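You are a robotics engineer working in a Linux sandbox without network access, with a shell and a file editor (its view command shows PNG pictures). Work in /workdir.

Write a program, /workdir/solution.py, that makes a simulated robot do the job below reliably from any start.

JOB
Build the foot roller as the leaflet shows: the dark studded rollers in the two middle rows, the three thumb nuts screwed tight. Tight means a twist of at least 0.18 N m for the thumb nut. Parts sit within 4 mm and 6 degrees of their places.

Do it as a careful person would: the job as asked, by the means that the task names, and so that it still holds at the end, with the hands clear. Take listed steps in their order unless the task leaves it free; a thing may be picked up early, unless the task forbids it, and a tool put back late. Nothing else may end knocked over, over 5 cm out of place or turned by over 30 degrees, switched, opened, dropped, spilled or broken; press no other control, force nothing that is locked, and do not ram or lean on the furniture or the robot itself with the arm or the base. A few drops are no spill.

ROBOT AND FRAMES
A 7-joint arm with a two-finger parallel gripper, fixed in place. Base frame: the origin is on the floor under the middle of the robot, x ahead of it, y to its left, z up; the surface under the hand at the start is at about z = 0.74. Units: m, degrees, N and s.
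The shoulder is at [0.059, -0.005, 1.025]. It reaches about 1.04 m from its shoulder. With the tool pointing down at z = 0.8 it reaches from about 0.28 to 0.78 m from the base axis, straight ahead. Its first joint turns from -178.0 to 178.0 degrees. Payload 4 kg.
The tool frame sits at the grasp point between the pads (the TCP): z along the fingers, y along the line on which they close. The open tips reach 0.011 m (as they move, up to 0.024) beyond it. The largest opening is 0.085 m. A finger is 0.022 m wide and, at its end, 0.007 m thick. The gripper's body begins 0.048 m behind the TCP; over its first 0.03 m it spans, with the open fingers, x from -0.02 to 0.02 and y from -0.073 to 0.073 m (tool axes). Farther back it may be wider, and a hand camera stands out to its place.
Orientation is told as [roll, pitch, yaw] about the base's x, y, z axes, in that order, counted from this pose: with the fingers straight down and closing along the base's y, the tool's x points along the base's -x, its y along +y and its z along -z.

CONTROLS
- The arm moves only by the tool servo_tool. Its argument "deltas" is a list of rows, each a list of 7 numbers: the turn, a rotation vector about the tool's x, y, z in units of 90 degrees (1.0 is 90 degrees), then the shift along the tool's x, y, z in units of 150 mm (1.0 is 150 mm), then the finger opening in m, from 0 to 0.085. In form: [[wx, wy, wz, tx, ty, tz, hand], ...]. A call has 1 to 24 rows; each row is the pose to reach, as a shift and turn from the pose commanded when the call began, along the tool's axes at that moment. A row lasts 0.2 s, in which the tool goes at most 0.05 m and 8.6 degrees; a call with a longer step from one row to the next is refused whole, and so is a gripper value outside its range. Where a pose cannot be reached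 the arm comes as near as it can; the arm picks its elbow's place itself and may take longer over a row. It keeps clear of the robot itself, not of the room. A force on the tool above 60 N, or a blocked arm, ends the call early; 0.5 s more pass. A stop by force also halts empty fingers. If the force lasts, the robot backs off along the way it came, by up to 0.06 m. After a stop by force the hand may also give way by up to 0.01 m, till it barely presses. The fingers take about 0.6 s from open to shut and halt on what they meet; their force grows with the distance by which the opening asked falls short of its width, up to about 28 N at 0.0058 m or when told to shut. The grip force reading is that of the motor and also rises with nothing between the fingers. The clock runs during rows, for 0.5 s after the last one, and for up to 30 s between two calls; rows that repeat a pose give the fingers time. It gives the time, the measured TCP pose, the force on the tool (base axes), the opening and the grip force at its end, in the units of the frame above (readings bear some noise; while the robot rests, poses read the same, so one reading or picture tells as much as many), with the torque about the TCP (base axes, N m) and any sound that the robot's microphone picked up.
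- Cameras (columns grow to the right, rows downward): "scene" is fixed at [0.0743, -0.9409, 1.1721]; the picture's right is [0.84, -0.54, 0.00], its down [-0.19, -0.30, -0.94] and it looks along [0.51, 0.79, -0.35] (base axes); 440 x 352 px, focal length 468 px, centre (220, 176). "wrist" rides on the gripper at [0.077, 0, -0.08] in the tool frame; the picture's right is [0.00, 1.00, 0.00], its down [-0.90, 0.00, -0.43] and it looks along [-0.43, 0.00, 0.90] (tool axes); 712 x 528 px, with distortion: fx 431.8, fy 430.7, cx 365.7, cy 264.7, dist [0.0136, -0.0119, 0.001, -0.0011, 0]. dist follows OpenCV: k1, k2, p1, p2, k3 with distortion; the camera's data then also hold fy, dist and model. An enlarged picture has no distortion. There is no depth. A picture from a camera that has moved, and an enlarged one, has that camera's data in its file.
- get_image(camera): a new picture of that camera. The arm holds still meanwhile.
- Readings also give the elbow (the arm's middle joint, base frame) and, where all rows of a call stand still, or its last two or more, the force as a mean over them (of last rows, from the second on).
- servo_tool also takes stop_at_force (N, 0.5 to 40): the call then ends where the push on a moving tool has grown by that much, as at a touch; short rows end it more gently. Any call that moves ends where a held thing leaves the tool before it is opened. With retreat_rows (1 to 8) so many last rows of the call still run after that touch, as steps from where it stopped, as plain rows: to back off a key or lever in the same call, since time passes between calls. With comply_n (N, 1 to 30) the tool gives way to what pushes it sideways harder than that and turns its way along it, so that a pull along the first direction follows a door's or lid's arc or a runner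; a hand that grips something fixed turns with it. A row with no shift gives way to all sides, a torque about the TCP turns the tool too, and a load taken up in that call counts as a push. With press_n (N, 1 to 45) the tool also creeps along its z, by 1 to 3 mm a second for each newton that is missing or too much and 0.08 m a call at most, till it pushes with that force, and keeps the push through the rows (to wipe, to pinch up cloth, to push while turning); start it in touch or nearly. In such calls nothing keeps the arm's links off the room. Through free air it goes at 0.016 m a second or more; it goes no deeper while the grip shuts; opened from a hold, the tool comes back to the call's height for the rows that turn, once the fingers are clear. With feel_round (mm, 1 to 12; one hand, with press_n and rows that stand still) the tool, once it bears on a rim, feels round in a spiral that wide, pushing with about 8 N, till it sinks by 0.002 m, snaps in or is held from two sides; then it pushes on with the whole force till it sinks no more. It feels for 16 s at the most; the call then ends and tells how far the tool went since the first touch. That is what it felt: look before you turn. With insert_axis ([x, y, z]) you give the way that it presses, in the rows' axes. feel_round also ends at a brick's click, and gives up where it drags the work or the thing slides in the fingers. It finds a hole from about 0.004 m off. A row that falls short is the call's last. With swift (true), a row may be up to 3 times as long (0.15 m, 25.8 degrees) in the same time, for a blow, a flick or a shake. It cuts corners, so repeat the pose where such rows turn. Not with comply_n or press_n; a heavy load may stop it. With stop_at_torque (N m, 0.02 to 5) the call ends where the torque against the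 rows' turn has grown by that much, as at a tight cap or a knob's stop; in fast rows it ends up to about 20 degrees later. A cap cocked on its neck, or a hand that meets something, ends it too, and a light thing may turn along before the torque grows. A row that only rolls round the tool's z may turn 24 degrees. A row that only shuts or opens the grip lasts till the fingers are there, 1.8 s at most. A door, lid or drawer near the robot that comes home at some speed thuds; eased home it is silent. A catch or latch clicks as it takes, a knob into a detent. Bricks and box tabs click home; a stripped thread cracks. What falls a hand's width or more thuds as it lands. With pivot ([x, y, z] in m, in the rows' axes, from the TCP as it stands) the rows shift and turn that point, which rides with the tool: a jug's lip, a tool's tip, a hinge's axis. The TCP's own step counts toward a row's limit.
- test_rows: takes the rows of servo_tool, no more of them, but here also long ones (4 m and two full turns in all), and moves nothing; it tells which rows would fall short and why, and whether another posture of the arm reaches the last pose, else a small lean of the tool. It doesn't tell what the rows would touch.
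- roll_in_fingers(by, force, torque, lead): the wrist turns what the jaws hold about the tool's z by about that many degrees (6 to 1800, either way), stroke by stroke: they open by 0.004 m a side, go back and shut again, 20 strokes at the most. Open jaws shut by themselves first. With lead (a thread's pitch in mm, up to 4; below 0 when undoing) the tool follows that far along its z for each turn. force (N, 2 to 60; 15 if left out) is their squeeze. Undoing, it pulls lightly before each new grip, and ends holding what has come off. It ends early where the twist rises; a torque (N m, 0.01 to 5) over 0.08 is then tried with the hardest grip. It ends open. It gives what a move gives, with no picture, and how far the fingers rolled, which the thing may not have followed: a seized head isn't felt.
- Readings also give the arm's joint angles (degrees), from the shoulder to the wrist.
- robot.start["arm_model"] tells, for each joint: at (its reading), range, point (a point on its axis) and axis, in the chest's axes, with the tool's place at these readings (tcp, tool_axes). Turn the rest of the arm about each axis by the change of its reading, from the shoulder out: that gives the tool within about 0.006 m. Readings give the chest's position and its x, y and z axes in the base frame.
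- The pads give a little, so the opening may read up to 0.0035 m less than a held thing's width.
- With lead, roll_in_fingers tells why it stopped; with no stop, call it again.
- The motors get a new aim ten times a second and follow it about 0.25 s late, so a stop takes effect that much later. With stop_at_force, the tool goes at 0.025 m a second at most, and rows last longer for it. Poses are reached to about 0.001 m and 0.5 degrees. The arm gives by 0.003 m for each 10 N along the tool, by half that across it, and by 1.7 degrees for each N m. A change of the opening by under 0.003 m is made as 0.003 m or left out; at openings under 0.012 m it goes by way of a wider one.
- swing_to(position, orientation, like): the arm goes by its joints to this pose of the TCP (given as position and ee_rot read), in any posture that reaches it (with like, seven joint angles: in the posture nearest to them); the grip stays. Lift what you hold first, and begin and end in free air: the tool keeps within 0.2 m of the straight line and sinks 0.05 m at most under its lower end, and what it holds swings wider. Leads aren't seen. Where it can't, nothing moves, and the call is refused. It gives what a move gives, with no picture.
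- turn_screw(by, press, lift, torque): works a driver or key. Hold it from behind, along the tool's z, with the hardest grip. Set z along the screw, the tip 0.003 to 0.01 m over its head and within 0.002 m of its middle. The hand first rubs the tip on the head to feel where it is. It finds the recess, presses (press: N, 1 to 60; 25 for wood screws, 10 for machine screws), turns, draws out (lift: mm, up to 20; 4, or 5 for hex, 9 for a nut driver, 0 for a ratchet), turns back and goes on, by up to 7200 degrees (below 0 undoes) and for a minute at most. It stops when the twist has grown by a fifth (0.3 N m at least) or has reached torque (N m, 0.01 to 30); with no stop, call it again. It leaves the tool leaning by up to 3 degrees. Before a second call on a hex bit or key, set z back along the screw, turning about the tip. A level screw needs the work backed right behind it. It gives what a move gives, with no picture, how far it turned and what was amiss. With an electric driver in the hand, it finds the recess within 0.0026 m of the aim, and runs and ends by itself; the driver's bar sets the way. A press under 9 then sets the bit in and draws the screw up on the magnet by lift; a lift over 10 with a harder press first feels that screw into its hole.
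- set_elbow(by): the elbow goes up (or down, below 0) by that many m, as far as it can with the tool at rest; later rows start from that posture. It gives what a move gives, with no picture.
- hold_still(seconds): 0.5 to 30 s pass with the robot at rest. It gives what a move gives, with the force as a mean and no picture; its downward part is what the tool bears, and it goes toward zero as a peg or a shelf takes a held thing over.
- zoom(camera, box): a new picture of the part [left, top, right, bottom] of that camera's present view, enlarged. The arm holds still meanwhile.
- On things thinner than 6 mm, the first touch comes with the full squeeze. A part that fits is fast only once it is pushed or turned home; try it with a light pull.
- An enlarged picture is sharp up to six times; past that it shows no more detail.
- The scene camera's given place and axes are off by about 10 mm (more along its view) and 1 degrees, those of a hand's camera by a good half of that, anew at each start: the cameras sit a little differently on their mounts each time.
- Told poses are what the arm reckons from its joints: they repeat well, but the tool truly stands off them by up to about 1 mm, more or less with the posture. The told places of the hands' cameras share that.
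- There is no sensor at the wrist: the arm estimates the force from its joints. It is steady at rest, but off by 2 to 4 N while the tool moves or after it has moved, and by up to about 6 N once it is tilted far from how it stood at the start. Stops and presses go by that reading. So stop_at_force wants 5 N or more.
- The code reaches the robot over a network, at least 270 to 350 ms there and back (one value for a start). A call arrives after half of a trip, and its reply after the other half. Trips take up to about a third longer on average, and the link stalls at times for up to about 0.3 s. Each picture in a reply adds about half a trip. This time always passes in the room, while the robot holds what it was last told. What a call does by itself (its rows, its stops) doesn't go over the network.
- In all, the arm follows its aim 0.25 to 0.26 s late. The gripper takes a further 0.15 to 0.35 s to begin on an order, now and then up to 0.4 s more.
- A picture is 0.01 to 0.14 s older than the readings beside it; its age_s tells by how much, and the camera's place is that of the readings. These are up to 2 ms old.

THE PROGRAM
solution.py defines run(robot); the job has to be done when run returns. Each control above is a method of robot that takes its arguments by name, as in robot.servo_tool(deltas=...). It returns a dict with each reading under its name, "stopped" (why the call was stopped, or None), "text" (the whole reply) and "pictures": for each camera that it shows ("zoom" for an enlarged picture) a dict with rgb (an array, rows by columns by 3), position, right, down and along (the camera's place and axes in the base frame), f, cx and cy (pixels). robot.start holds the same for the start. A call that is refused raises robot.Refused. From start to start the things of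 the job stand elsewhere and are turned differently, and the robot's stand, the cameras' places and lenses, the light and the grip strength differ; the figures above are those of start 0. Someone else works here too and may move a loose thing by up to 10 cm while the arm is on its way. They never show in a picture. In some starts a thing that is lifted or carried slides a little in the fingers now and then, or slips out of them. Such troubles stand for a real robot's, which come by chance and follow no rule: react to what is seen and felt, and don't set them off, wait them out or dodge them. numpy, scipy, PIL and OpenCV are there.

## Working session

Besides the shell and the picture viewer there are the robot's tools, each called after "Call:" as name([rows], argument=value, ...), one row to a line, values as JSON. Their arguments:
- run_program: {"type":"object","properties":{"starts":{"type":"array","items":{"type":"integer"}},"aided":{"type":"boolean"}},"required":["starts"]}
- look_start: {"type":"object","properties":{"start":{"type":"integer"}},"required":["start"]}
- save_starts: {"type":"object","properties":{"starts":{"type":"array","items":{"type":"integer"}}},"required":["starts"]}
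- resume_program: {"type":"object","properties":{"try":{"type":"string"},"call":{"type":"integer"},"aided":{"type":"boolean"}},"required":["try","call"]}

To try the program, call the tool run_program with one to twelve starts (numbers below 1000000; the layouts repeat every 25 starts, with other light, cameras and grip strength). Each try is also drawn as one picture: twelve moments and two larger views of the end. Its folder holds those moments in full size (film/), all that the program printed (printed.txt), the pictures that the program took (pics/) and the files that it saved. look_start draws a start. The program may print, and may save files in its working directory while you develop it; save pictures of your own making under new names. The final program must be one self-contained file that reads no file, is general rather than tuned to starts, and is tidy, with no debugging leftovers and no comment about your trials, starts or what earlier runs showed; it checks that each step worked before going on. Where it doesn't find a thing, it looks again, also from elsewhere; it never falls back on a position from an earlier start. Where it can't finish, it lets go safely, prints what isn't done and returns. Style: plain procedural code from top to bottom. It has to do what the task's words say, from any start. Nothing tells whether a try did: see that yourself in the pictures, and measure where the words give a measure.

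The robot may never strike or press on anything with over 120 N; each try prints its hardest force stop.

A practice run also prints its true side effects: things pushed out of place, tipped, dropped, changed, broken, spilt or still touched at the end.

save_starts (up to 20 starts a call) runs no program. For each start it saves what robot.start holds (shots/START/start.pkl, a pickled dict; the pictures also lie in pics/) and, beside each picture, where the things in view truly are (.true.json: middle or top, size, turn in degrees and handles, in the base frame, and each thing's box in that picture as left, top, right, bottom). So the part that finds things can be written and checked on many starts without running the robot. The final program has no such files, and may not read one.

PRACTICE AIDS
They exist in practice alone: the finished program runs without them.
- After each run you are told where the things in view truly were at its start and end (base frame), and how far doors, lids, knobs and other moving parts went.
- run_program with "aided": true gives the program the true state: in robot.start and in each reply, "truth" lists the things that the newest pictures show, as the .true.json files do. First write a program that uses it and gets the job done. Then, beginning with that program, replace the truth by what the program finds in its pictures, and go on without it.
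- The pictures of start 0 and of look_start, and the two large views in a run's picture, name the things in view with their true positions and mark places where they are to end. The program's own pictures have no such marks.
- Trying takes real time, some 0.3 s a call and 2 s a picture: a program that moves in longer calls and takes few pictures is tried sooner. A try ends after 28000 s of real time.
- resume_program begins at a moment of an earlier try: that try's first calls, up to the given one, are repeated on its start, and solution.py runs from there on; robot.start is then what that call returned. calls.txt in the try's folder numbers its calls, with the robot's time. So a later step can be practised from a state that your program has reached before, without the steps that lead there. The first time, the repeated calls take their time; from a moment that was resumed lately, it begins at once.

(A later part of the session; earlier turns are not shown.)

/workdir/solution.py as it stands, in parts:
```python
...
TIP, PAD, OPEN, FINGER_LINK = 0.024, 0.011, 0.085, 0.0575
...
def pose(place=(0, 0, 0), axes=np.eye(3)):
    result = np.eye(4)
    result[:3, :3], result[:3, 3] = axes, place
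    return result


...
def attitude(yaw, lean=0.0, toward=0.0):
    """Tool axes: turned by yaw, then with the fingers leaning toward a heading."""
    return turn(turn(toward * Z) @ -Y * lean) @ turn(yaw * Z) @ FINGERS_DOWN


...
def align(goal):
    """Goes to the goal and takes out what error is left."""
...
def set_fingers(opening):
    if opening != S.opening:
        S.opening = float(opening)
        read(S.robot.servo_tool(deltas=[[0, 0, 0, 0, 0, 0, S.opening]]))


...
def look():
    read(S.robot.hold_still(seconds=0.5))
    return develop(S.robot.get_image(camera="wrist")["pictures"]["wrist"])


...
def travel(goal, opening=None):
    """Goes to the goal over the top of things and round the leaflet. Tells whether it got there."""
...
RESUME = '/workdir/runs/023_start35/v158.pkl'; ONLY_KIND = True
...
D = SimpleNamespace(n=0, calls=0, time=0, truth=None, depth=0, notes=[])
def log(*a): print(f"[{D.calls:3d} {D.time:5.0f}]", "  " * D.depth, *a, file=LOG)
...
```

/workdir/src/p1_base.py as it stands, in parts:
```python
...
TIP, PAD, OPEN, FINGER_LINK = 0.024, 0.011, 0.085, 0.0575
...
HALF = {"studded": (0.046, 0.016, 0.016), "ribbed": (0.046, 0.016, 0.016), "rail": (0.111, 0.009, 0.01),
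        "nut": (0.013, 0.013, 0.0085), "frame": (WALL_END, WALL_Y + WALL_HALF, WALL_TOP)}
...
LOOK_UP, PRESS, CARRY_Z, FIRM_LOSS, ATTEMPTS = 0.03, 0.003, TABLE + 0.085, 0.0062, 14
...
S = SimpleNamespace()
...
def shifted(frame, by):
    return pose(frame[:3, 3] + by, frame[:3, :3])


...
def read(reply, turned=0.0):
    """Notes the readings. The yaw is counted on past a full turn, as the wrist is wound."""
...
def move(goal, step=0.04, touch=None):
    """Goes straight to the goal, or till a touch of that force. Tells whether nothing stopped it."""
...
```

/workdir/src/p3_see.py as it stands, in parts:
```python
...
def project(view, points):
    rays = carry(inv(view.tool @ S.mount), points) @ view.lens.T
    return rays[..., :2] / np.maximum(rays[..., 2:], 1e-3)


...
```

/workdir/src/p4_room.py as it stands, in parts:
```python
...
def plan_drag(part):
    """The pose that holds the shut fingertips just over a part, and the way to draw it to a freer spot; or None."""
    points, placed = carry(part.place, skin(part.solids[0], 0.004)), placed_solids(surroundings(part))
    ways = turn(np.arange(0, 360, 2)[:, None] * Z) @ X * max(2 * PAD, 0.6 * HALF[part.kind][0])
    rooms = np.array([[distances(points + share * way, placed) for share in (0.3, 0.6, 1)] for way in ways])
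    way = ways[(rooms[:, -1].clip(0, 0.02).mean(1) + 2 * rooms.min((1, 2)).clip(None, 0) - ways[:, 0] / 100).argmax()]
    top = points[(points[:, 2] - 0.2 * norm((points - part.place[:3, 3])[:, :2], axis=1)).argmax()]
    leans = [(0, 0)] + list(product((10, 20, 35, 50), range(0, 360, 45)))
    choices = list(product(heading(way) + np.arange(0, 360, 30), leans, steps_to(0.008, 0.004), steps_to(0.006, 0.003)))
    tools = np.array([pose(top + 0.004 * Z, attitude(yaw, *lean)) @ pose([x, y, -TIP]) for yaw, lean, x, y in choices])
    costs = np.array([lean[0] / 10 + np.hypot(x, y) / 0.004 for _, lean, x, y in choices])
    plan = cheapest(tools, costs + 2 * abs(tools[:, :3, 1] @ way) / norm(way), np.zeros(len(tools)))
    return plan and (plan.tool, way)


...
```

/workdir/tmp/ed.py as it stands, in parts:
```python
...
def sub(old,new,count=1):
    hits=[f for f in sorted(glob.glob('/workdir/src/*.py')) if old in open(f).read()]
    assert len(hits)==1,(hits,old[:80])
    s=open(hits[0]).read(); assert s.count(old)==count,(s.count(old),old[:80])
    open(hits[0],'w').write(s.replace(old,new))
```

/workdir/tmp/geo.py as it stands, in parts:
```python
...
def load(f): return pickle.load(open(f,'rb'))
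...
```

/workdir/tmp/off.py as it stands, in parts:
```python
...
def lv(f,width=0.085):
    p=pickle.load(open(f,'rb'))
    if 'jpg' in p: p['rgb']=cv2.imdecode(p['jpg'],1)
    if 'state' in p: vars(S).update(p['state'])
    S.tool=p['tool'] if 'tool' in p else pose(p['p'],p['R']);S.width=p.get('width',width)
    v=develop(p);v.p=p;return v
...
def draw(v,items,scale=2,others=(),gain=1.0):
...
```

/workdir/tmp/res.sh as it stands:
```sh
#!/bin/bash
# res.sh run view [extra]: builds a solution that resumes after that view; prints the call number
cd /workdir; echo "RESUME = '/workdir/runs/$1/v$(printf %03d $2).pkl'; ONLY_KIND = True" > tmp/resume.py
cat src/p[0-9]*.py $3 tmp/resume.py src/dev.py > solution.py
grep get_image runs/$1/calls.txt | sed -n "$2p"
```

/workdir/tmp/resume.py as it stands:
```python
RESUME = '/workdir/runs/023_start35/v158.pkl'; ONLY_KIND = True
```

```bash
cd /workdir; cat src/p6_steps.py src/dev.py src/stress.py
```

```text
# ---------------------------------------------------------------- the steps

def holding():
    return S.held is not None and S.width > 0.012


def in_fingers(kind, place):
    """A part in the tool frame once the jaws have centred and squared it."""
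    x, z = place[:3, 0] * (1, 0, 1), place[:3, 2] * (1, 0, 1)
    if kind == "nut":
        x, z = (np.cross(-Y, z), z) if S.width > 0.021 else (X, Y * np.sign(place[1, 2]))
    elif kind == "rail" and abs(place[1, 2]) > 0.7:
        z = Y
    else:
        z = np.cross(x, Y) * -np.sign(x[0])
    x, z = x / norm(x), z / norm(z)
    return thing(kind, pose(place[:3, 3] * (1, 0, 1), np.c_[x, np.cross(z, x), z]))


def straighten():
    """Brings the arm back to its usual posture if it has drifted from it."""
    if abs(S.joints[2]) > 40 or abs(S.joints[4]) > 60 or S.joints[5] < 0:
        rise()


def see_again(part):
    """Finds a loose part again from close by; it may have been moved. Tells whether it is there, or hidden."""
    view = look()
    kind, point = part.kind, part.place[:3, 3]
    level = abs(point[2] - resting_height(kind, point)) < 0.002 and part.place[2, 2] > 0.99
    same = judge([view], kind, part.place, LEVEL_SPREAD if level else np.divide(FREE_SPREAD[kind], 3))
    found = level_parts(view, kind, np.r_[point[:2], resting_height(kind, point)], 0.2, 0.001) if level else []
    others = [one for one in built_parts() + S.loose if one is not part] + [S.frame]
    best = max([same] + [one for one in found if not overlap(one, others)], key=lambda one: one.merit)
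    if best.merit > 0:
        unmoved = gap(same.place, part.place)[0] < 0.004 and same.merit > 0.8 * best.merit
        part.place = (same if unmoved else best).place
    return best.merit > 0 or seen_edges(view, kind, part.place, screens())[1] < 0.5


def reach_for(part, grasp):
    """Brings the open fingers round a loose part. Gives the grasp as it was last planned, or None."""
    for _ in range(4):
        if not travel(raised(grasp.tool, LOOK_UP), grasp.opening):
            break
        better = plan_grasp(part) if see_again(part) else None
        if better is None:
            break
        grasp = better
        if near(raised(grasp.tool, LOOK_UP), S.tool, 0.006, 8) and grasp.opening == S.opening:
            align(raised(grasp.tool, LOOK_UP))
            move(grasp.tool, step=0.005, touch=7)
            if gap(S.tool, grasp.tool)[0] < 0.004 and align(grasp.tool):
                return grasp
            move(raised(S.tool, LOOK_UP))
            break
    S.missed.append(grasp.tool)
    return None


def pick(part, grasp):
    """Takes a loose part. Tells whether the fingers hold it firmly enough to build it in."""
    grasp = reach_for(part, grasp)
    S.loose = [one for one in S.loose if one is not part]
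    if grasp is None:
        return False
    set_fingers(0)
    S.held = in_fingers(part.kind, inv(S.tool) @ part.place)
    if not holding():
        S.missed.append(grasp.tool)
        return False
    lift = max(LOOK_UP, GRIPS[part.kind].hover)
    return move(shifted(S.tool, lift * Z), step=0.015) and holding() and grasp.firm


def drag(part):
    """Draws a part that the fingers have no room to grip to a freer spot, with the fingertips resting on it."""
    plan = plan_drag(part)
    if plan and travel(shifted(plan[0], LOOK_UP * Z), OPEN / 10):
        tool, way = plan
        set_fingers(0)
        move(tool, step=0.005, touch=7)
        align(tool)
        move(shifted(tool, -0.006 * Z), step=0.002, touch=8)
        move(shifted(S.tool, way), step=0.004, touch=20)
        move(shifted(S.tool, LOOK_UP * Z), step=0.01)


def release():
    """Opens the fingers a little and draws them up."""
    opening = GRIPS[S.held.kind].opening
    S.held = None
    set_fingers(opening)
    move(raised(S.tool, LOOK_UP), step=0.01)


def see_held(view):
    """Finds where the part now sits in the fingers; it may have slid."""
    kind, guess = S.held.kind, view.tool @ S.held.place
    seen = fit([view], kind, guess, (0.001, 0.0006, 0.0005, 0.3, 0.7, 0.3))
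    places = around(guess, steps_to(0.02, 0.001), [0], steps_to(0.012, 0.002), [0], steps_to(24, 3), [0])
    slid = fit([view], kind, best_of([view], kind, places), (0.003, 0.0006, 0.003, 0.3, 3, 0.3))
    if slid.match > seen.match + 0.04:
        seen = slid
    if seen.match > 0.25:
        S.held.place = inv(view.tool) @ seen.place
    return seen.match > 0.25


def see_frame(view, *others):
    """Finds the frame, with what is built into it, as it shows from here behind these things."""
    spread = (0.002, 0.002, 0.0006, 0.15, 0.15, 0.7)
    guess = on_table(S.frame.place)
    seen = fit([view], "frame", guess, spread, others)
    places = around(guess, *[steps_to(0.012, 0.001)] * 2, [0], [0], [0], steps_to(3, 1))
    pushed = fit([view], "frame", best_of([view], "frame", places, others), spread, others)
    if pushed.match > seen.match + 0.04:
        seen = pushed
    if seen.match > 0.3:
        S.frame.place = seen.place
    return seen.match > 0.3


def insert(seat):
    """Sets the held part into its seat. Tells whether it went all the way down."""
    hover = GRIPS[S.held.kind].hover * Z
    plan = plan_seating(S.frame.place @ seat)
    for _ in range(5):
        if plan is None or not travel(shifted(plan.tool, hover)) or not holding():
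            return False
        view = look()
        if not (holding() and see_held(view) and see_frame(view, thing(S.held.kind, S.tool @ S.held.place))):
            return False
        plan = plan_seating(S.frame.place @ seat)
        if plan is None or not near(shifted(plan.tool, hover), S.tool, 0.005, 4):
            continue
        align(shifted(plan.tool, hover))
        if holding():
            move(shifted(plan.tool, -0.001 * Z), step=0.004, touch=6)
        if not holding():
            return False
        move(shifted(S.tool, -PRESS * Z), step=0.002)
        proud = S.tool[2, 3] - plan.tool[2, 3]
        move(shifted(S.tool, PRESS / 2 * Z))
        if proud < 0.002:
            return holding()
        move(shifted(S.tool, hover - proud * Z), step=0.01)
    return False


def lies_in(part, seat, slack=0.0):
    """Whether a part lies in that seat, or no more than the slack above it."""
    off = inv(S.frame.place @ seat) @ part.place
    upright = off[2, 2] if part.kind == "nut" else abs(off[0, 0])
    unrolled = part.kind != "rail" or abs(off[2, 2]) > 0.95
    return abs(off[:2, 3]).max() < 0.0035 and -0.0035 < off[2, 3] < 0.0035 + slack and upright > 0.996 and unrolled


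def sits_right(kind, seat):
    """Looks whether a part that has been let go lies in its seat."""
    view = look()
    see_frame(view, thing(kind, S.frame.place @ seat))
    seen = fit([view], kind, S.frame.place @ seat, (0.002, 0.002, 0.002, 2, 2, 2), [S.frame], reaches=(10, 6, 4, 3, 2))
    return seen.match > 0.25 and surface([view], seen)[0] > 0.6 and lies_in(seen, seat)


def twist(point, by, torque):
    """Turns the nut with the tool at that point. Tells whether the twist rose to that torque."""
    if not align(pose(point, attitude(S.yaw))):
        return False
    reply = S.robot.roll_in_fingers(by=by, force=15, torque=torque, lead=NUT_LEAD)
    read(reply, reply["joint angles"][-1] - S.joints[-1])
    S.opening = round(S.width, 3)
    return "torque asked" in (reply["stopped"] or "")


def tighten(seat):
    """Screws the nut that sits on a stud down and as tight as asked or as the grip allows. Tells whether it is down."""
    straighten()
    point = carry(S.frame.place @ seat, (TIP - 0.002) * Z)
    grip = pose(point, attitude(easy_yaw(point)))
    if not (travel(raised(grip, LOOK_UP), NUT_GRIP.opening) and see_frame(look())):
        return False
    grip[:3, 3] = point = carry(S.frame.place @ seat, (TIP - 0.002) * Z)
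    align(raised(grip, LOOK_UP))
    move(grip, step=0.005, touch=7)
    snug = near(S.tool, grip, 0.004, 3) and any(twist(point, 720, SNUG_TORQUE) for _ in range(5))
    if snug and not any(twist(point, 45, torque) for torque in TIGHT_TORQUES):
        S.undone.append("a nut that is screwed down, but on which the fingers slip before it feels tight")
    set_fingers(max(S.opening, NUT_GRIP.opening))
    move(raised(S.tool, LOOK_UP), step=0.01)
    return snug


def rests():
    """The ways in which the held part may be set down, best first: each with the height of its middle."""
    kind, as_held = S.held.kind, pose(axes=(S.tool @ S.held.place)[:3, :3])
    ways = [pose(HALF[kind][2] * Z, turn(yaw * Z)) for yaw in (90, 45, 135)]
    if kind == "nut":
        ways += [pose((KNURL + 0.005) * Z, turn(yaw * Z) @ turn(90 * Y)) for yaw in (90, -90, 0, 180)]
    if kind == "rail":
        ways += [pose(0.0134 * Z, turn(90 * Z) @ turn(roll * X)) for roll in (52, -52)]
    return ways + [shifted(as_held, (0.003 - carry(as_held, skin(solids(kind)[0], 0.01))[:, 2].min()) * Z)]


def put_aside():
    """Sets what the fingers hold down on a free spot of the table and lets go."""
    if holding():
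        placed = placed_solids(surroundings())
        spots = [np.array([x, y, TABLE]) for x in (0.43, 0.39) for y in steps_to(0.45, 0.05)]
        spots.sort(key=lambda point: norm(point - S.tool[:3, 3]))
        for way, point in product(rests(), spots):
            rest = shifted(way, point)
            free = distances(carry(rest, skin(solids(S.held.kind)[0], 0.01)), placed).min() > 0.03
            plan = plan_seating(rest) if free else None
            if plan and travel(shifted(plan.tool, LOOK_UP / 2 * Z)):
                move(shifted(plan.tool, -0.012 * Z), step=0.004, touch=6)
                break
            if not holding():
                break
    if S.held:
        release()


def build_in(steps):
    """Does one of these steps, which all take the same kind of part. Gives the step that is done, or None."""
    kind = steps[0].kind
    slack = NUT_TRAVEL * (kind == "nut")
    parts = [one for one in S.loose if one.kind == kind]
    part, step = next(((part, step) for part, step in product(parts, steps) if lies_in(part, step.seat, slack)),
                      (None, steps[0]))
    if part:
        S.loose = [one for one in S.loose if one is not part]
    else:
        # What lies on top of something goes first, then what is nearest.
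        parts.sort(key=lambda one: (one.place[2, 3] < resting_height(kind, one.place[:3, 3]) + 0.004,
                                    gap(one.place, S.frame.place @ step.seat)[0]))
        straighten()
        part, grasp = next(((part, grasp) for part in parts if (grasp := plan_grasp(part))), (None, None))
        if parts and (part is None or len(S.missed) > 2):
            S.missed = []
            return drag(part or parts[0])
        if not (part and pick(part, grasp) and insert(shifted(step.seat, slack * Z))):
            return None
        release()
        if kind != "nut":
            return step if sits_right(kind, step.seat) else None
    return step if kind != "nut" or tighten(step.seat) and sits_right(kind, step.seat) else None


def work_through(steps):
    """Does the steps kind by kind, taking stock anew after each mishap. Gives those that are left."""
    failures = 0
    while steps and failures < ATTEMPTS:
        done = build_in([step for step in steps if step.kind == steps[0].kind])
        if done:
            S.built, S.missed = S.built + [done], []
            steps, failures = [step for step in steps if step is not done], 0
        else:
            put_aside()
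            take_stock(steps[0].kind, S.tool[:3, 3], ASIDES[failures % len(ASIDES)])
            failures += 1
    return steps


def run(robot):
    S.robot, S.opening, S.held, S.frame = robot, OPEN, None, None
    S.fixtures, S.loose, S.built, S.missed, S.undone, S.palettes = [], [], [], [], [], {}
    S.yaw = easy_yaw(np.array(robot.start["position"])) + robot.start["joint angles"][-1]
    read(robot.start)
    camera = robot.start["pictures"]["wrist"]
    S.mount = inv(S.tool) @ pose(camera["position"], np.c_[camera["right"], camera["down"], camera["along"]])
    S.doubt = 0.006

    steps = [SimpleNamespace(kind=kind, seat=pose(place, turn(yaw * Z))) for kind, place, yaw in STEPS]
    if any(survey(aside) for aside in ASIDES):
        steps = work_through(steps)
    rise()
    S.undone += [f"the {step.kind} part at {step.seat[:2, 3].round(3)} in the frame" for step in steps]
    print("Not done: " + "; ".join(S.undone) if S.undone else "The foot roller is built.")


# ================================================================ development wrapper (not in the final program)
import pickle, time, traceback
np.set_printoptions(precision=1, suppress=True, linewidth=200)
LOG = open("log.txt", "w", buffering=1)
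D = SimpleNamespace(n=0, calls=0, time=0, truth=None, depth=0, notes=[])
def log(*a): print(f"[{D.calls:3d} {D.time:5.0f}]", "  " * D.depth, *a, file=LOG)
def _rel(a, b):
    d = inv(a) @ b
    return np.r_[d[:3, 3] * 1000, Rotation.from_matrix(d[:3, :3]).as_rotvec(degrees=True)]
def _tool(t):
    y, l = yaw_and_lean(t[:3, :3])
    return f"{t[:3,3]*1000} y{y:.0f} l{norm(l):.0f}"
def _true(kind, p):
    T = [t for t in D.truth or [] if kind in t["name"] and "leaflet" not in t["name"]]
    if not T: return ""
    t = min(T, key=lambda t: norm(np.array(t["centre"]) - p))
    return f"err {(p - t['centre'])*1000} (tilt {t['tilt']} yaw {t['yaw']})"
class Spy:
    def __init__(s, r): s.r, s.start = r, r.start; s.Refused = r.Refused
    def __getattr__(s, name):
        def call(**k):
            D.calls += 1
            r = globals()["stress"](s.r, k) if name == "servo_tool" and "stress" in globals() else getattr(s.r, name)(**k)
            D.time = r.get("time_s", D.time)
            if name == "get_image":
                D.n += 1; D.truth = r.get("truth")
                p = dict(r["pictures"]["wrist"]); p["jpg"] = cv2.imencode(".png", p.pop("rgb"))[1]
                st = {k: v for k, v in vars(S).items() if k != "robot"}
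                pickle.dump(dict(p, tool=S.tool, width=S.width, truth=D.truth, state=st), open(f"v{D.n:03d}.pkl", "wb"))
            if name == "servo_tool" and len(k["deltas"]) == 3 and abs(norm(k["deltas"][-1][3:6]) * 0.15 - PRESS) < 1e-5: log("press", r["force"], r["position"])
            if name == "roll_in_fingers": log("roll:", r["stopped"], r.get("fingers rolled"), r["position"], r["torque"], r["gripper_width"], repr(r["text"][-160:]) if not r.get("fingers rolled") else "")
            elif r.get("stopped"): log("STOP", name, r["stopped"][8:42], r["position"], r["force"], r["gripper_width"])
            if "sound" in r and r["sound"]: log("SOUND", r["sound"]); D.notes.append(f"sound@{D.calls}")
            return r
        return call
def _wrap(name, after=None, before=None, quiet=False):
    f = globals()[name]
    def g(*a, **k):
        if before: before(*a, **k)
        D.depth += 1; t = time.process_time()
        r = f(*a, **k)
        D.depth -= 1; t = time.process_time() - t
        if r is False or r is None and name.startswith("plan"): D.notes.append(f"{name}@{D.calls}")
        if not quiet or not r: log(name, r if isinstance(r, (bool, np.bool_)) or r is None else "", after(r, *a, **k) if after else "", f"cpu{t:.0f}" if t > 4 else "")
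        return r
    globals()[name] = g
_fit = fit
def fit(*a, **k):
    r = _fit(*a, **k); D.fits = getattr(D, "fits", [])[-3:] + [r]; return r
_wrap("survey", lambda r, *a: f"v{D.n} missing {[missing(k) for k in GRIPS]} least merit {min([p.merit for p in S.loose], default=0):.2f}")
_wrap("calibrate", lambda r, *a: f"mount {S.mount[:3,3]*1000} frame {S.frame and S.frame.place[:2,3]*1000}")
_wrap("plan_grasp", lambda r, p: r and f"{_tool(r.tool)} open {r.opening:.3f} stretch {stretch(r.tool):.3f}", quiet=True)
def _desc(p):
    ax = p.place[:3, 2 if p.kind == "nut" else 0]
    return f"{p.kind[:3]}{p.place[:3,3]*1000} ax{(ax*100).round()} zz{p.place[2,2]:.2f} m{p.match:.2f}/{p.merit:.2f} {_true(p.kind, p.place[:3,3])}"
def _e(*a): D.l0 = list(S.loose)
_wrap("examine", lambda r, k, p: f"v{D.n} at {p[:2]*1000} -> " + " | ".join(_desc(q) for q in S.loose if not any(q is o for o in D.l0)), _e)
_wrap("take_stock", lambda r, k, *a: f"missing {[missing(k) for k in GRIPS]}")
_wrap("put_aside", lambda r: _tool(S.tool))
_wrap("travel", lambda r, g, *a: f"{_tool(g)} at {_tool(S.tool)}", quiet=True)
_wrap("see_again", lambda r, p: f"v{D.n} {p.place[:3,3]*1000} {_true(p.kind, p.place[:3,3])} tool {_tool(S.tool)} j{S.joints.round()}")
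def _b(v): D.h0 = S.held.place.copy()
_wrap("see_held", lambda r, v: f"v{D.n} slid {_rel(D.h0, S.held.place)} m {D.fits[-2].match:.2f}/{D.fits[-1].match:.2f} {_true(S.held.kind, (v.tool@S.held.place)[:3,3])}", _b)
def _c(v, *a): D.f0 = S.frame.place.copy()
_wrap("see_frame", lambda r, v, *a: f"v{D.n} {_rel(D.f0, S.frame.place)} m {D.fits[-2].match:.2f}/{D.fits[-1].match:.2f} {_true('frame', S.frame.place[:3,3]+0.0345*Z)}", _c)
_wrap("pick", lambda r, p, g: f"w {S.width} {_tool(S.tool)} firm {g.firm}", quiet=True)
_wrap("insert", lambda r, s: f"{_tool(S.tool)} j{S.joints.round()} off {(carry(inv(S.frame.place@s), (S.tool@S.held.place)[:3,3]))*1000 if S.held else ''}")
_wrap("sits_right", lambda r, k, s: f"{_rel(S.frame.place@s, D.fits[-1].place)} m {D.fits[-1].match:.2f} {_true(k, (S.frame.place@s)[:3,3])}")
_wrap("tighten")
_wrap("plan_drag", lambda r, p: r and f"{_tool(r[0])} way {r[1]*1000}")
_wrap("drag", lambda r, p: _tool(S.tool))
_wrap("build_in", None, lambda s: log("---", s[0].kind, s[0].seat[:3,3]*1000), quiet=True)
_run = run
def _resume(robot):
    p = pickle.load(open(RESUME, "rb")); vars(S).update(p["state"]); S.robot = robot; S.undone = []; S.missed = []
    read(robot.hold_still(seconds=0.5))
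    steps = [SimpleNamespace(kind=kind, seat=pose(place, turn(yaw * Z))) for kind, place, yaw in STEPS]
    steps = [s for s in steps if not any(b.kind == s.kind and near(b.seat, s.seat, 0.001, 1) for b in S.built)]
    S.held = None
    take_stock(steps[0].kind, S.tool[:3, 3], 0)
    if globals().get("ONLY_KIND"): steps = [s for s in steps if s.kind == steps[0].kind]
    print("left:", [s.kind for s in work_through(steps)], S.undone); rise()
def run(robot):
    try: (_resume if "RESUME" in globals() else _run)(Spy(robot))
    except Exception: log(traceback.format_exc()); print(traceback.format_exc()[-600:])
    print("notes:", " ".join(D.notes)[:300], "| pics", D.n, "calls", D.calls, "cpu", round(time.process_time()))

# ---- dev only: lets go of the carried part somewhere along its way, to practise the recovery
STRESS = SimpleNamespace(rng=None, held=None, left=0, count={}, p=0.75, most=2)
def stress(robot, k):
    rows = np.array(k["deltas"])
    T = STRESS
    if T.rng is None: T.rng = np.random.default_rng(int(robot.start["pictures"]["wrist"]["rgb"].sum()) + 1)
    if not holding() or rows[0, 6] > 0: return robot.servo_tool(**k)
    if T.held is not S.held:
        T.held, n = S.held, len(S.built)
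        T.count[n] = T.count.get(n, 0) + 1
        far = norm((S.tool[:3, 3] - S.frame.place[:3, 3])[:2])
        T.left = T.rng.uniform(0.04, 0.12 + far) if T.count[n] <= T.most and T.rng.random() < (T.p if T.count[n] == 1 else 0.3) else 9
    lengths = np.cumsum(norm(np.diff(np.vstack([np.zeros(3), rows[:, 3:6] * 0.15]), axis=0), axis=1))
    if lengths[-1] < T.left or "stop_at_force" in k and k["stop_at_force"] < 8:
        T.left -= lengths[-1]
        return robot.servo_tool(**k)
    i = int(np.searchsorted(lengths, T.left))
    rows = rows[:i + 4]
    rows[max(0, i - 1):, 6] = S.width + 0.008
    T.left = 9
    robot.servo_tool(deltas=rows.tolist())
    r = dict(robot.servo_tool(deltas=[[0, 0, 0, 0, 0, 0, S.width + 0.008]] * 2))
    r["gripper_width"], r["stopped"] = 0.0, "stopped STRESS drop"
    return r
```

```bash
cd /workdir; ls runs | tail -8; ls runs/024_start35 | head -30; grep -n "" runs/024_start35/calls.txt | sed -n 1130,1146p | cut -c1-260; cat tmp/off.py; cat tmp/d14.py
```

```text
022_start33
023_start33
023_start34
023_start35
023_start36
023_start37
023_start39
024_start35
calls.txt
film
film.png
log.txt
pics
printed.txt
solution.py
v001.pkl
v002.pkl
v003.pkl
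v004.pkl
v005.pkl
v006.pkl
v007.pkl
v008.pkl
v009.pkl
v010.pkl
v011.pkl
v012.pkl
v013.pkl
v014.pkl
v015.pkl
v016.pkl
v017.pkl
v018.pkl
v019.pkl
v020.pkl
v021.pkl
v022.pkl
v023.pkl
1130:1130 2686.9 s servo_tool
1131:1131 2688.3 s hold_still
1132:1132 2688.7 s get_image
1133:1133 2694.3 s servo_tool
1134:1134 2697.9 s servo_tool
1135:1135 2699.3 s servo_tool
1136:1136 2700.6 s servo_tool
1137:1137 2703.5 s servo_tool
1138:1138 2704.7 s servo_tool
1139:1139 2706.0 s servo_tool
1140:1140 2708.3 s servo_tool
1141:1141 2710.9 s servo_tool
1142:1142 2713.2 s servo_tool
1143:1143 2714.5 s servo_tool
1144:1144 2717.2 s servo_tool
1145:1145 2718.5 s servo_tool
1146:1146 2724.6 s swing_to
import pickle,glob,time,sys,os
exec(''.join(open(f).read() for f in sorted(glob.glob('/workdir/src/p[0-9]*.py'))))
np.set_printoptions(precision=2,suppress=True,linewidth=200)
NOM=np.array([[0,1,0],[-0.9023,0,-0.4312],[-0.4312,0,0.9023]])
NOMINAL=pose([0.077,0,-0.08],NOM.T)
def mount8():
    x=np.r_[np.array([-5.3,3.5,-5.6])/1000,np.radians([-0.41,-0.22,0.48])]
    return pose(NOMINAL[:3,3]+NOM.T@x[:3],(Rotation.from_rotvec(x[3:]).as_matrix()@NOM).T)
S.mount=NOMINAL;S.built=[];S.missed=[];S.palettes={};S.doubt=0.001
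def lv(f,width=0.085):
    p=pickle.load(open(f,'rb'))
    if 'jpg' in p: p['rgb']=cv2.imdecode(p['jpg'],1)
    if 'state' in p: vars(S).update(p['state'])
    S.tool=p['tool'] if 'tool' in p else pose(p['p'],p['R']);S.width=p.get('width',width)
    v=develop(p);v.p=p;return v
def kind_of(n):
    return {'frame':'frame','rail':'rail','nut':'nut','leaflet':'leaflet'}.get(n.split()[-1],n.split()[0])
def true_things(T):
    out=[]
    for t in T:
        k=kind_of(t['name']);c=np.array(t['centre'],float)
        if k=='frame': out.append(thing(k,pose([c[0],c[1],TABLE],turn(Z*(t['yaw']+90)))))
        elif k=='rail': out.append(thing(k,pose(c,turn(Z*(t['yaw']+90)))))
        elif k=='leaflet': out.append(thing(k,pose(c,turn(Z*(t['yaw']+90))@turn(Y*30))))
        elif k in HALF: out.append(thing(k,pose(c,turn(Z*t['yaw']))))
    return out
def draw(v,items,scale=2,others=(),gain=1.0):
    im=np.clip(v.image[:,:,::-1]*115*gain,0,255).astype(np.uint8)
    im=cv2.resize(im,None,fx=scale,fy=scale,interpolation=2)
    for it in items:
        e,_=seen_edges(v,it.kind,it.place,[o for o in others if o is not it])
        if not len(e):continue
        px,w=traced(v,e,it.place)
        for p,d in zip(px,w):
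            q=(p+0.5)*scale-0.5
            cv2.line(im,tuple(np.rint((q-d*1.5)*16).astype(int)),tuple(np.rint((q+d*1.5)*16).astype(int)),(255,255,0),1,cv2.LINE_AA,4)
    return im
def rel(a,b):
    d=inv(a)@b
    return np.r_[d[:3,3]*1000,Rotation.from_matrix(d[:3,:3]).as_rotvec(degrees=True)]
exec(open('/workdir/tmp/off.py').read())
def ts(t):
    y,l=yaw_and_lean(t[:3,:3]); return f"{t[:3,3]*1000} y{y:.0f} l{norm(l):.0f}"
for run,n,kind,p in (('023_start33',210,'nut',(.641,-.128,.781)),('023_start35',158,'nut',(.63,-.189,.767)),('023_start39',177,'nut',(.701,-.232,.767)),('023_start34',134,'rail',(.638,-.24,.749))):
    vs=[lv(f'runs/{run}/v{k:03d}.pkl') for k in (n-2,n-1,n)]
    point=np.r_[p[:2],TABLE+.035]; t0=time.time()
    g=suspects(vs,kind,point-(.15,.15,.029),point+(.15,.15,.055),.004)
    R=settle(vs,g[0])
    for r in R: print('  ',(r.place[:3,3]-p)*1000,r.place[:3,2],f'{r.match:.2f} {r.merit:.2f}',surface(vs,r))
    part=max(R,key=lambda r:r.merit); S.loose.append(part); S.missed=[]; t1=time.time()
    G=plan_grasp(part); t2=time.time(); d=plan_drag(part); t3=time.time()
    print(run,G and (ts(G.tool),G.firm),d and (ts(d[0]),d[1]*1000),f't{t1-t0:.0f} {t2-t1:.0f} {t3-t2:.0f}')
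    for s in (.5,1,1.5):
        old=part.place; part.place=shifted(old,s*d[1]); G=plan_grasp(part); print('     ',s,G and (ts(G.tool),G.firm,G.opening,round(room([G.tool],hand_skin(G.opening),placed_solids(surroundings(part)))*1000,1))); part.place=old
```

```bash
cd /workdir; grep -n "plan_drag\|examine\|STOP\|drag None" runs/024_start35/log.txt | sed 's/  */ /g' | cut -c1-170 | head -40; ls runs/024_start35/film | head -20
```

```text
2:[ 37 2377] examine None v10 at [ 633. -191.] -> nut[ 630.5 -189.9 768.5] ax[100. 2. 1.] zz0.01 m0.36/0.32 err [ 0.5 -0.9 1.5] (tilt 90 yaw -92.0) cpu9
9:[ 63 2436] STOP servo_tool in row 10: the force on the tool c [0.6268, -0.0934, 0.8348] [1.2, 0.9, 1.0] 0.0257
23:[100 2688] plan_drag [ 632.1 -191.7 809.4] y86 l0 way [ 1.5 21.9 0. ] 
24:[110 2713] drag None [ 632.9 -169.9 834. ] y86 l0 
28:[148 2788] examine None v24 at [ 633. -191.] -> nut[ 630.5 -192.1 768.1] ax[100. 1. 2.] zz0.02 m0.41/0.35 err [ 0.5 -0.1 1.1] (tilt 90 yaw -93.0) cpu10
32:[148 2788] plan_drag [ 629. -190. 809.] y90 l0 way [ 0. 22. 0.] 
33:[160 2827] drag None [ 628.7 -168.3 833.2] y90 l0 
37:[198 2903] examine None v34 at [ 626. -184.] -> nut[ 631. -185.4 768.4] ax[100. -4. 7.] zz0.07 m0.46/0.42 err [ 1. -0.4 1.4] (tilt 90 yaw -93.0) cpu10
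41:[198 2903] plan_drag [ 631.9 -183.7 809.4] y90 l0 way [ 0. 22. 0.] 
42:[210 2942] drag None [ 631.4 -162. 833.9] y90 l0 
46:[248 3017] examine None v44 at [ 626. -184.] -> nut[ 631. -185.5 768.6] ax[100. -3. 6.] zz0.06 m0.45/0.42 err [ 1. -0.5 1.6] (tilt 90 yaw -93.0) cpu10
50:[248 3017] plan_drag [ 632. -183.7 809.5] y90 l0 way [ 0. 22. 0.] 
51:[260 3057] drag None [ 631.8 -161.7 834. ] y90 l0 
55:[298 3130] examine None v54 at [ 626. -184.] -> nut[ 630.9 -185.4 768.6] ax[100. -5. 6.] zz0.06 m0.48/0.44 err [ 0.9 -0.4 1.6] (tilt 90 yaw -93.0) cpu10
59:[298 3130] plan_drag [ 631.8 -183.7 809.5] y90 l0 way [ 0. 22. 0.] 
60:[310 3168] drag None [ 632.5 -161.1 833.3] y90 l0 
64:[348 3244] examine None v64 at [ 633. -184.] -> nut[ 630.8 -185.6 768.6] ax[100. -3. 6.] zz0.06 m0.45/0.42 err [ 0.8 -0.6 1.6] (tilt 90 yaw -93.0) cpu10
68:[348 3244] plan_drag [ 631.8 -183.8 809.6] y90 l0 way [ 0. 22. 0.] 
69:[360 3283] drag None [ 632. -161.8 833.1] y90 l0 
73:[398 3358] examine None v74 at [ 626. -184.] -> nut[ 630.9 -185.3 767.9] ax[100. -2. 7.] zz0.07 m0.48/0.44 err [ 0.9 -0.3 0.9] (tilt 90 yaw -93.0) cpu9
77:[398 3358] plan_drag [ 631.8 -183.5 808.8] y90 l0 way [ 0. 22. 0.] 
78:[407 3391] drag None [ 631.8 -161.2 833.1] y90 l0 
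82:[445 3464] examine None v84 at [ 633. -177.] -> nut[ 630.8 -185.5 768.1] ax[100. -4. 5.] zz0.05 m0.48/0.45 err [ 0.8 -0.5 1.1] (tilt 90 yaw -93.0) cpu10
86:[445 3464] plan_drag [ 631.9 -183.7 809. ] y90 l0 way [ 0. 22. 0.] 
87:[457 3502] drag None [ 631.5 -161.8 832.7] y90 l0 
91:[495 3578] examine None v94 at [ 633. -184.] -> nut[ 631.1 -185.4 768.1] ax[100. -3. 7.] zz0.07 m0.47/0.44 err [ 1.1 -0.4 1.1] (tilt 90 yaw -93.0) cpu10
95:[495 3578] plan_drag [ 632. -183.6 809. ] y92 l0 way [-0.8 22. 0. ] 
96:[507 3617] drag None [ 630.8 -161.9 832.8] y92 l0 
100:[545 3692] examine None v104 at [ 626. -184.] -> nut[ 631.1 -185.5 768.7] ax[100. -3. 7.] zz0.07 m0.42/0.39 err [ 1.1 -0.5 1.7] (tilt 90 yaw -93.0) cpu10
104:[545 3692] plan_drag [ 632. -183.7 809.7] y90 l0 way [ 0. 22. 0.] 
105:[557 3731] drag None [ 632.2 -161.9 833.9] y90 l0 
109:[595 3804] examine None v114 at [ 626. -184.] -> nut[ 630.9 -185.5 768.4] ax[100. -4. 7.] zz0.07 m0.46/0.42 err [ 0.9 -0.5 1.4] (tilt 90 yaw -93.0) cpu10
113:[595 3804] plan_drag [ 631.8 -183.7 809.3] y90 l0 way [ 0. 22. 0.] 
114:[607 3842] drag None [ 631.6 -161.7 833.1] y90 l0 
118:[645 3918] examine None v124 at [ 626. -184.] -> nut[ 630.9 -185.7 768.5] ax[100. -2. 6.] zz0.06 m0.45/0.42 err [ 0.9 -0.7 1.5] (tilt 90 yaw -93.0) cpu10
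122:[645 3918] plan_drag [ 631.9 -183.9 809.4] y90 l0 way [ 0. 22. 0.] 
123:[657 3957] drag None [ 632.1 -162.2 833.9] y90 l0 
127:[695 4032] examine None v134 at [ 626. -184.] -> nut[ 630.8 -185.8 769. ] ax[100. -3. 7.] zz0.07 m0.44/0.42 err [ 0.8 -0.8 2. ] (tilt 90 yaw -93.0) cpu10
131:[695 4032] plan_drag [ 631.7 -184. 809.9] y90 l0 way [ 0. 22. 0.] 
132:[707 4071] drag None [ 631. -162.7 833.3] y90 l0 
00_0s.png
01_80s.png
02_162s.png
03_355s.png
04_734s.png
05_1127s.png
06_1389s.png
07_1920s.png
08_2667s.png
09_3457s.png
10_3833s.png
11_4268s.png
```

```bash
cd /workdir; cat > tmp/d15.py <<'E'
exec(open('/workdir/tmp/off.py').read())
ims=[]
for k in (22,23,24):
    v=lv(f'runs/024_start35/v{k:03d}.pkl')
    c=project(v,np.array([.63,-.19,.77]))
    im=draw(v,[],scale=3)
    x,y=(c*3).astype(int)
    im=np.pad(im,((300,300),(300,300),(0,0)))[y:y+600,x:x+600]
    ims.append(im)
cv2.imwrite('tmp/a.png',np.hstack(ims))
E
python tmp/d15.py
```

```text
(no output)
```

View /workdir/tmp/a.png

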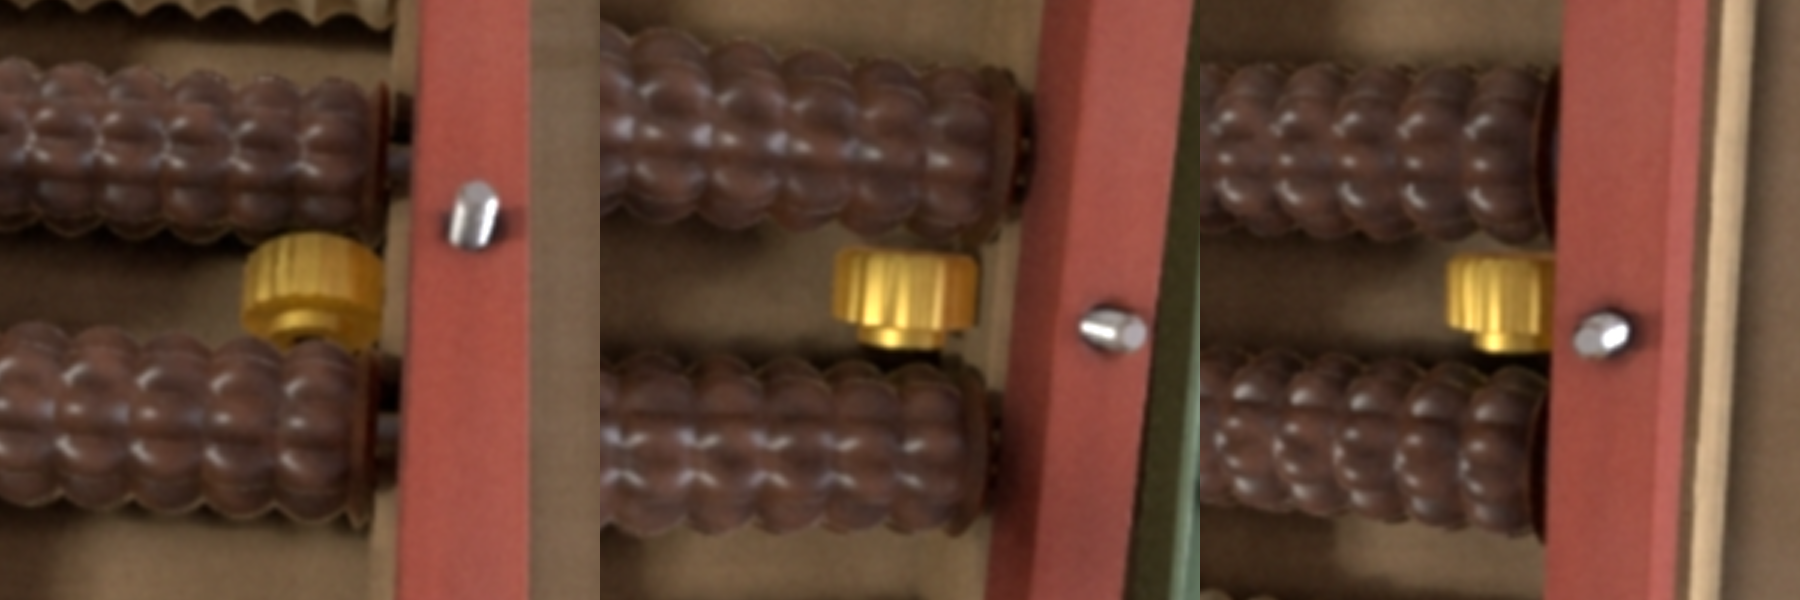

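```bash
cd /workdir; cat tmp/ed.py; cat > tmp/e.py <<'E'
exec(open('/workdir/tmp/ed.py').read())
sub("""        move(shifted(tool, -0.006 * Z), step=0.002, touch=8)
        move(shifted(S.tool, way), step=0.004, touch=20)
""","""        move(shifted(tool, -0.009 * Z), step=0.002, touch=6)
        move(shifted(S.tool, -PRESS * Z), step=0.002)
        move(shifted(S.tool, way), step=0.004, touch=20)
""")
sub("max(2 * PAD, 0.6 * HALF[part.kind][0])","max(1.6 * PAD, 0.6 * HALF[part.kind][0])")
E
python tmp/e.py; tmp/res.sh 023_start35 158; grep get_image runs/023_start35/calls.txt | grep -n "^1032 "
```

```text
import sys,glob
def sub(old,new,count=1):
    hits=[f for f in sorted(glob.glob('/workdir/src/*.py')) if old in open(f).read()]
    assert len(hits)==1,(hits,old[:80])
    s=open(hits[0]).read(); assert s.count(old)==count,(s.count(old),old[:80])
    open(hits[0],'w').write(s.replace(old,new))
1032 2305.9 s get_image
158:1032 2305.9 s get_image
```

```bash
cd /workdir; sed -i 's/ONLY_KIND = True"/ONLY_KIND = True; ATTEMPTS = 8"/' tmp/res.sh; tmp/res.sh 023_start35 158
```

```text
1032 2305.9 s get_image
```

Call:
resume_program(try="023_start35", call=1032, aided=true)

```text
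start 35: the program ran to its end; ended at 3615 s after 511 calls; force stops 0; side effects: none; picture: runs/025_start35/film.png
truly, at the start (base frame, m): foot roller frame middle [0.635, -0.098, 0.774], turned -93.0 degrees; ribbed roller middle [0.563, 0.257, 0.762], turned -91.0 degrees; ribbed roller middle [0.623, 0.127, 0.762], turned -91.0 degrees; studded roller middle [0.56, 0.129, 0.762], turned -91.0 degrees; studded roller middle [0.688, 0.254, 0.762], turned -91.0 degrees; studded roller middle [0.685, 0.126, 0.762], turned -91.0 degrees; studded roller middle [0.747, 0.124, 0.762], turned -91.0 degrees; ribbed roller middle [0.625, 0.255, 0.762], turned -91.0 degrees; ribbed roller middle [0.75, 0.252, 0.762], turned -91.0 degrees; cover rail middle [0.644, -0.299, 0.762], turned -91.0 degrees; cover rail middle [0.642, -0.351, 0.762], turned -91.0 degrees; cover rail middle [0.641, -0.403, 0.762], turned -91.0 degrees; thumb nut middle [0.523, -0.48, 0.754], turned -116.0 degrees; thumb nut middle [0.414, -0.229, 0.748], turned -9.0 degrees; thumb nut middle [0.872, -0.44, 0.748], turned -51.0 degrees; cover rail tray middle [0.641, -0.389, 0.748], turned -91.0 degrees
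truly, at the end (base frame, m): foot roller frame middle [0.635, -0.098, 0.774], turned -94.0 degrees; ribbed roller middle [0.553, -0.153, 0.773], turned -93.0 degrees; ribbed roller middle [0.56, -0.035, 0.773], turned -94.0 degrees; studded roller middle [0.613, -0.038, 0.773], turned -93.0 degrees; studded roller middle [0.658, -0.159, 0.773], turned -94.0 degrees; studded roller middle [0.664, -0.041, 0.773], turned -94.0 degrees; studded roller middle [0.604, -0.156, 0.773], turned -94.0 degrees; ribbed roller middle [0.71, -0.163, 0.773], turned -94.0 degrees; ribbed roller middle [0.717, -0.045, 0.773], turned -93.0 degrees; cover rail middle [0.643, 0.02, 0.789], turned -94.0 degrees; cover rail middle [0.634, -0.098, 0.789], turned -93.0 degrees; cover rail middle [0.628, -0.217, 0.789], turned -94.0 degrees; thumb nut middle [0.631, -0.183, 0.767], turned -93.0 degrees; thumb nut middle [0.642, 0.02, 0.807], turned -33.0 degrees; thumb nut middle [0.635, -0.098, 0.807], turned -71.0 degrees; foot roller leaflet middle [0.881, -0.105, 0.873], turned -91.0 degrees
left: ['nut'] []
notes: plan_grasp@37 plan_grasp@100 plan_grasp@151 plan_grasp@202 plan_grasp@253 plan_grasp@301 plan_grasp@352 plan_grasp@406 plan_grasp@457 | pics 94 calls 511 cpu 151
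```

```bash
cd /workdir; grep -n "plan_drag\|examine\|STOP\|drag None\|press" runs/025_start35/log.txt | sed 's/  */ /g' | cut -c1-170 | head -34
```

```text
2:[ 37 2376] examine None v10 at [ 633. -191.] -> nut[ 630.5 -189.8 768.2] ax[100. 1. -0.] zz-0.00 m0.36/0.32 err [ 0.5 -0.8 1.2] (tilt 90 yaw -92.0) cpu10
9:[ 65 2439] press [-1.5, 1.7, 9.5] [0.6271, -0.0933, 0.8357]
22:[100 2689] plan_drag [ 628.8 -187.9 809.1] y86 l0 way [ 1.2 17.6 0. ] 
23:[110 2712] STOP servo_tool in row 6: the force on the tool ch [0.6287, -0.1878, 0.8026] [0.3, 0.1, 1.4] 0.0
24:[111 2713] press [-0.1, -0.1, 5.1] [0.6287, -0.1877, 0.8026]
25:[113 2718] drag None [ 629.8 -170. 829.4] y86 l0 
29:[151 2792] examine None v24 at [ 633. -191.] -> nut[ 630.9 -184.6 768.3] ax[100. 1. 3.] zz0.03 m0.39/0.37 err [ 0.9 -0.6 1.3] (tilt 90 yaw -93.0) cpu10
33:[151 2792] plan_drag [ 632.3 -186.4 809.3] y90 l0 way [ 0. 17.6 0. ] 
34:[162 2828] press [-3.1, 1.0, 8.8] [0.632, -0.1864, 0.8025]
35:[164 2833] drag None [ 632.1 -168.9 827.2] y90 l0 
39:[202 2909] examine None v34 at [ 633. -198.] -> nut[ 630.5 -192.6 767.9] ax[100. -0. 1.] zz0.01 m0.37/0.32 err [ 0.5 -0.6 0.9] (tilt 90 yaw -93.0) cpu10
43:[202 2909] plan_drag [ 629. -190.6 808.8] y92 l0 way [-0.6 17.6 0. ] 
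44:[213 2944] press [-1.8, 0.5, 8.8] [0.6305, -0.1906, 0.8025]
45:[215 2948] drag None [ 629.3 -173. 828.1] y92 l0 
49:[253 3023] examine None v44 at [ 626. -191.] -> nut[ 630.6 -192.8 768.2] ax[100. 0. 4.] zz0.04 m0.41/0.36 err [ 0.6 -0.8 1.2] (tilt 90 yaw -92.0) cpu9
53:[253 3023] plan_drag [ 628.6 -190.7 809.1] y92 l0 way [-0.6 17.6 0. ] 
54:[261 3054] press [-2.7, 1.5, 8.4] [0.6294, -0.1905, 0.8023]
55:[263 3059] drag None [ 628.5 -173. 827.8] y92 l0 
59:[301 3133] examine None v54 at [ 633. -177.] -> nut[ 631. -185.2 769. ] ax[100. 1. 3.] zz0.03 m0.41/0.40 err [-0. -1.2 2. ] (tilt 90 yaw -92.0) cpu10
63:[301 3133] plan_drag [ 632.3 -187. 809.9] y90 l0 way [ 0. 17.6 0. ] 
64:[312 3168] press [-2.3, -0.2, 8.0] [0.6326, -0.1875, 0.8024]
65:[314 3173] drag None [ 632.5 -169.6 827.9] y90 l0 
69:[352 3248] examine None v64 at [ 633. -191.] -> nut[ 630.8 -192.4 767.8] ax[100. 3. 2.] zz0.02 m0.38/0.34 err [ 0.8 -0.4 0.8] (tilt 90 yaw -92.0) cpu10
73:[352 3248] plan_drag [ 629.1 -190.3 808.7] y92 l0 way [-0.6 17.6 0. ] 
74:[363 3284] press [-3.6, 0.5, 8.6] [0.6292, -0.1912, 0.8023]
75:[365 3288] drag None [ 628.7 -173.5 827.2] y92 l0 
79:[403 3363] examine None v74 at [ 626. -191.] -> nut[ 634.5 -192.9 763.9] ax[-33. 46. 82.] zz0.82 m0.43/0.22 err [ 3.5 -0.9 -3.1] (tilt 90 yaw -92.0) cpu8
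83:[406 3379] plan_drag [ 630.4 -195.2 805.8] y-100 l10 way [-6. 16.5 0. ] 
84:[416 3405] STOP servo_tool in row 6: the force on the tool ch [0.6308, -0.1955, 0.8035] [-0.3, 0.2, -0.2] 0.0
85:[417 3407] press [-0.4, -0.4, 3.0] [0.6311, -0.1959, 0.8033]
86:[419 3412] drag None [ 625.1 -178.2 830.7] y-100 l10 
90:[457 3484] examine None v84 at [ 633. -191.] -> nut[ 631.4 -188.8 768.6] ax[100. -1. 2.] zz0.02 m0.37/0.34 err [ 0.4 -0.8 1.6] (tilt 90 yaw -93.0) cpu9
94:[457 3484] plan_drag [ 629.8 -190.9 809.5] y94 l0 way [-1.2 17.6 0. ] 
95:[468 3518] press [-2.4, 0.4, 7.0] [0.6298, -0.1923, 0.8026]
```

```bash
cd /workdir; cat > tmp/x1.py <<'E'
def _resume(robot):
    p = pickle.load(open(RESUME, "rb")); vars(S).update(p["state"]); S.robot = robot; S.undone = []; S.missed = []
    read(robot.hold_still(seconds=0.5)); S.held = None
    def nut():
        look()
        T = [t for t in D.truth if "nut" in t["name"]]
        t = min(T, key=lambda t: norm(np.array(t["centre"]) - (.63, -.18, .767)))
        return np.array(t["centre"]), t
    c, t = nut()
    for deep, ahead in ((0.001, 0.002), (0.003, 0.0), (0.001, 0.0)):
        tool = pose([c[0], c[1] + ahead, 0.8084], attitude(90))
        travel(shifted(tool, 0.03 * Z), OPEN / 10); set_fingers(0)
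        move(tool, step=0.005); align(tool)
        move(shifted(S.tool, -(0.005 + deep) * Z), step=0.002)
        for k in range(7):
            r = robot.hold_still(seconds=0.5); c, t = nut()
            log("deep", deep, "tool", S.tool[:3, 3] * 1000, "nut", c * 1000, t["tilt"], t["yaw"], r["force"])
            if k < 6: move(shifted(S.tool, 0.003 * Y), step=0.004)
        move(shifted(S.tool, 0.03 * Z), step=0.01); c, t = nut(); log("after", c * 1000)
E
tmp/res.sh 023_start35 158; cat tmp/x1.py >> solution.py
```

```text
1032 2305.9 s get_image
```

Call:
resume_program(try="023_start35", call=1032, aided=true)

```text
start 35: the program ran to its end; ended at 2466 s after 121 calls; force stops 0; side effects: none; picture: runs/026_start35/film.png
truly, at the start (base frame, m): foot roller frame middle [0.635, -0.098, 0.774], turned -93.0 degrees; ribbed roller middle [0.563, 0.257, 0.762], turned -91.0 degrees; ribbed roller middle [0.623, 0.127, 0.762], turned -91.0 degrees; studded roller middle [0.56, 0.129, 0.762], turned -91.0 degrees; studded roller middle [0.688, 0.254, 0.762], turned -91.0 degrees; studded roller middle [0.685, 0.126, 0.762], turned -91.0 degrees; studded roller middle [0.747, 0.124, 0.762], turned -91.0 degrees; ribbed roller middle [0.625, 0.255, 0.762], turned -91.0 degrees; ribbed roller middle [0.75, 0.252, 0.762], turned -91.0 degrees; cover rail middle [0.644, -0.299, 0.762], turned -91.0 degrees; cover rail middle [0.642, -0.351, 0.762], turned -91.0 degrees; cover rail middle [0.641, -0.403, 0.762], turned -91.0 degrees; thumb nut middle [0.523, -0.48, 0.754], turned -116.0 degrees; thumb nut middle [0.414, -0.229, 0.748], turned -9.0 degrees; thumb nut middle [0.872, -0.44, 0.748], turned -51.0 degrees; cover rail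 tray middle [0.641, -0.389, 0.748], turned -91.0 degrees
truly, at the end (base frame, m): foot roller frame middle [0.635, -0.098, 0.774], turned -94.0 degrees; ribbed roller middle [0.553, -0.152, 0.773], turned -93.0 degrees; ribbed roller middle [0.561, -0.034, 0.773], turned -93.0 degrees; studded roller middle [0.613, -0.038, 0.773], turned -93.0 degrees; studded roller middle [0.658, -0.159, 0.773], turned -93.0 degrees; studded roller middle [0.665, -0.041, 0.773], turned -94.0 degrees; studded roller middle [0.605, -0.156, 0.773], turned -94.0 degrees; ribbed roller middle [0.71, -0.163, 0.773], turned -94.0 degrees; ribbed roller middle [0.717, -0.044, 0.773], turned -93.0 degrees; cover rail middle [0.643, 0.02, 0.789], turned -94.0 degrees; cover rail middle [0.634, -0.098, 0.789], turned -93.0 degrees; cover rail middle [0.628, -0.217, 0.789], turned -94.0 degrees; thumb nut middle [0.629, -0.174, 0.767], turned -92.0 degrees; thumb nut middle [0.642, 0.021, 0.807], turned -33.0 degrees; thumb nut middle [0.872, -0.44, 0.748], turned -51.0 degrees; cover rail tray middle [0.641, -0.389, 0.748], turned -91.0 degrees
notes:  | pics 25 calls 121 cpu 3
```

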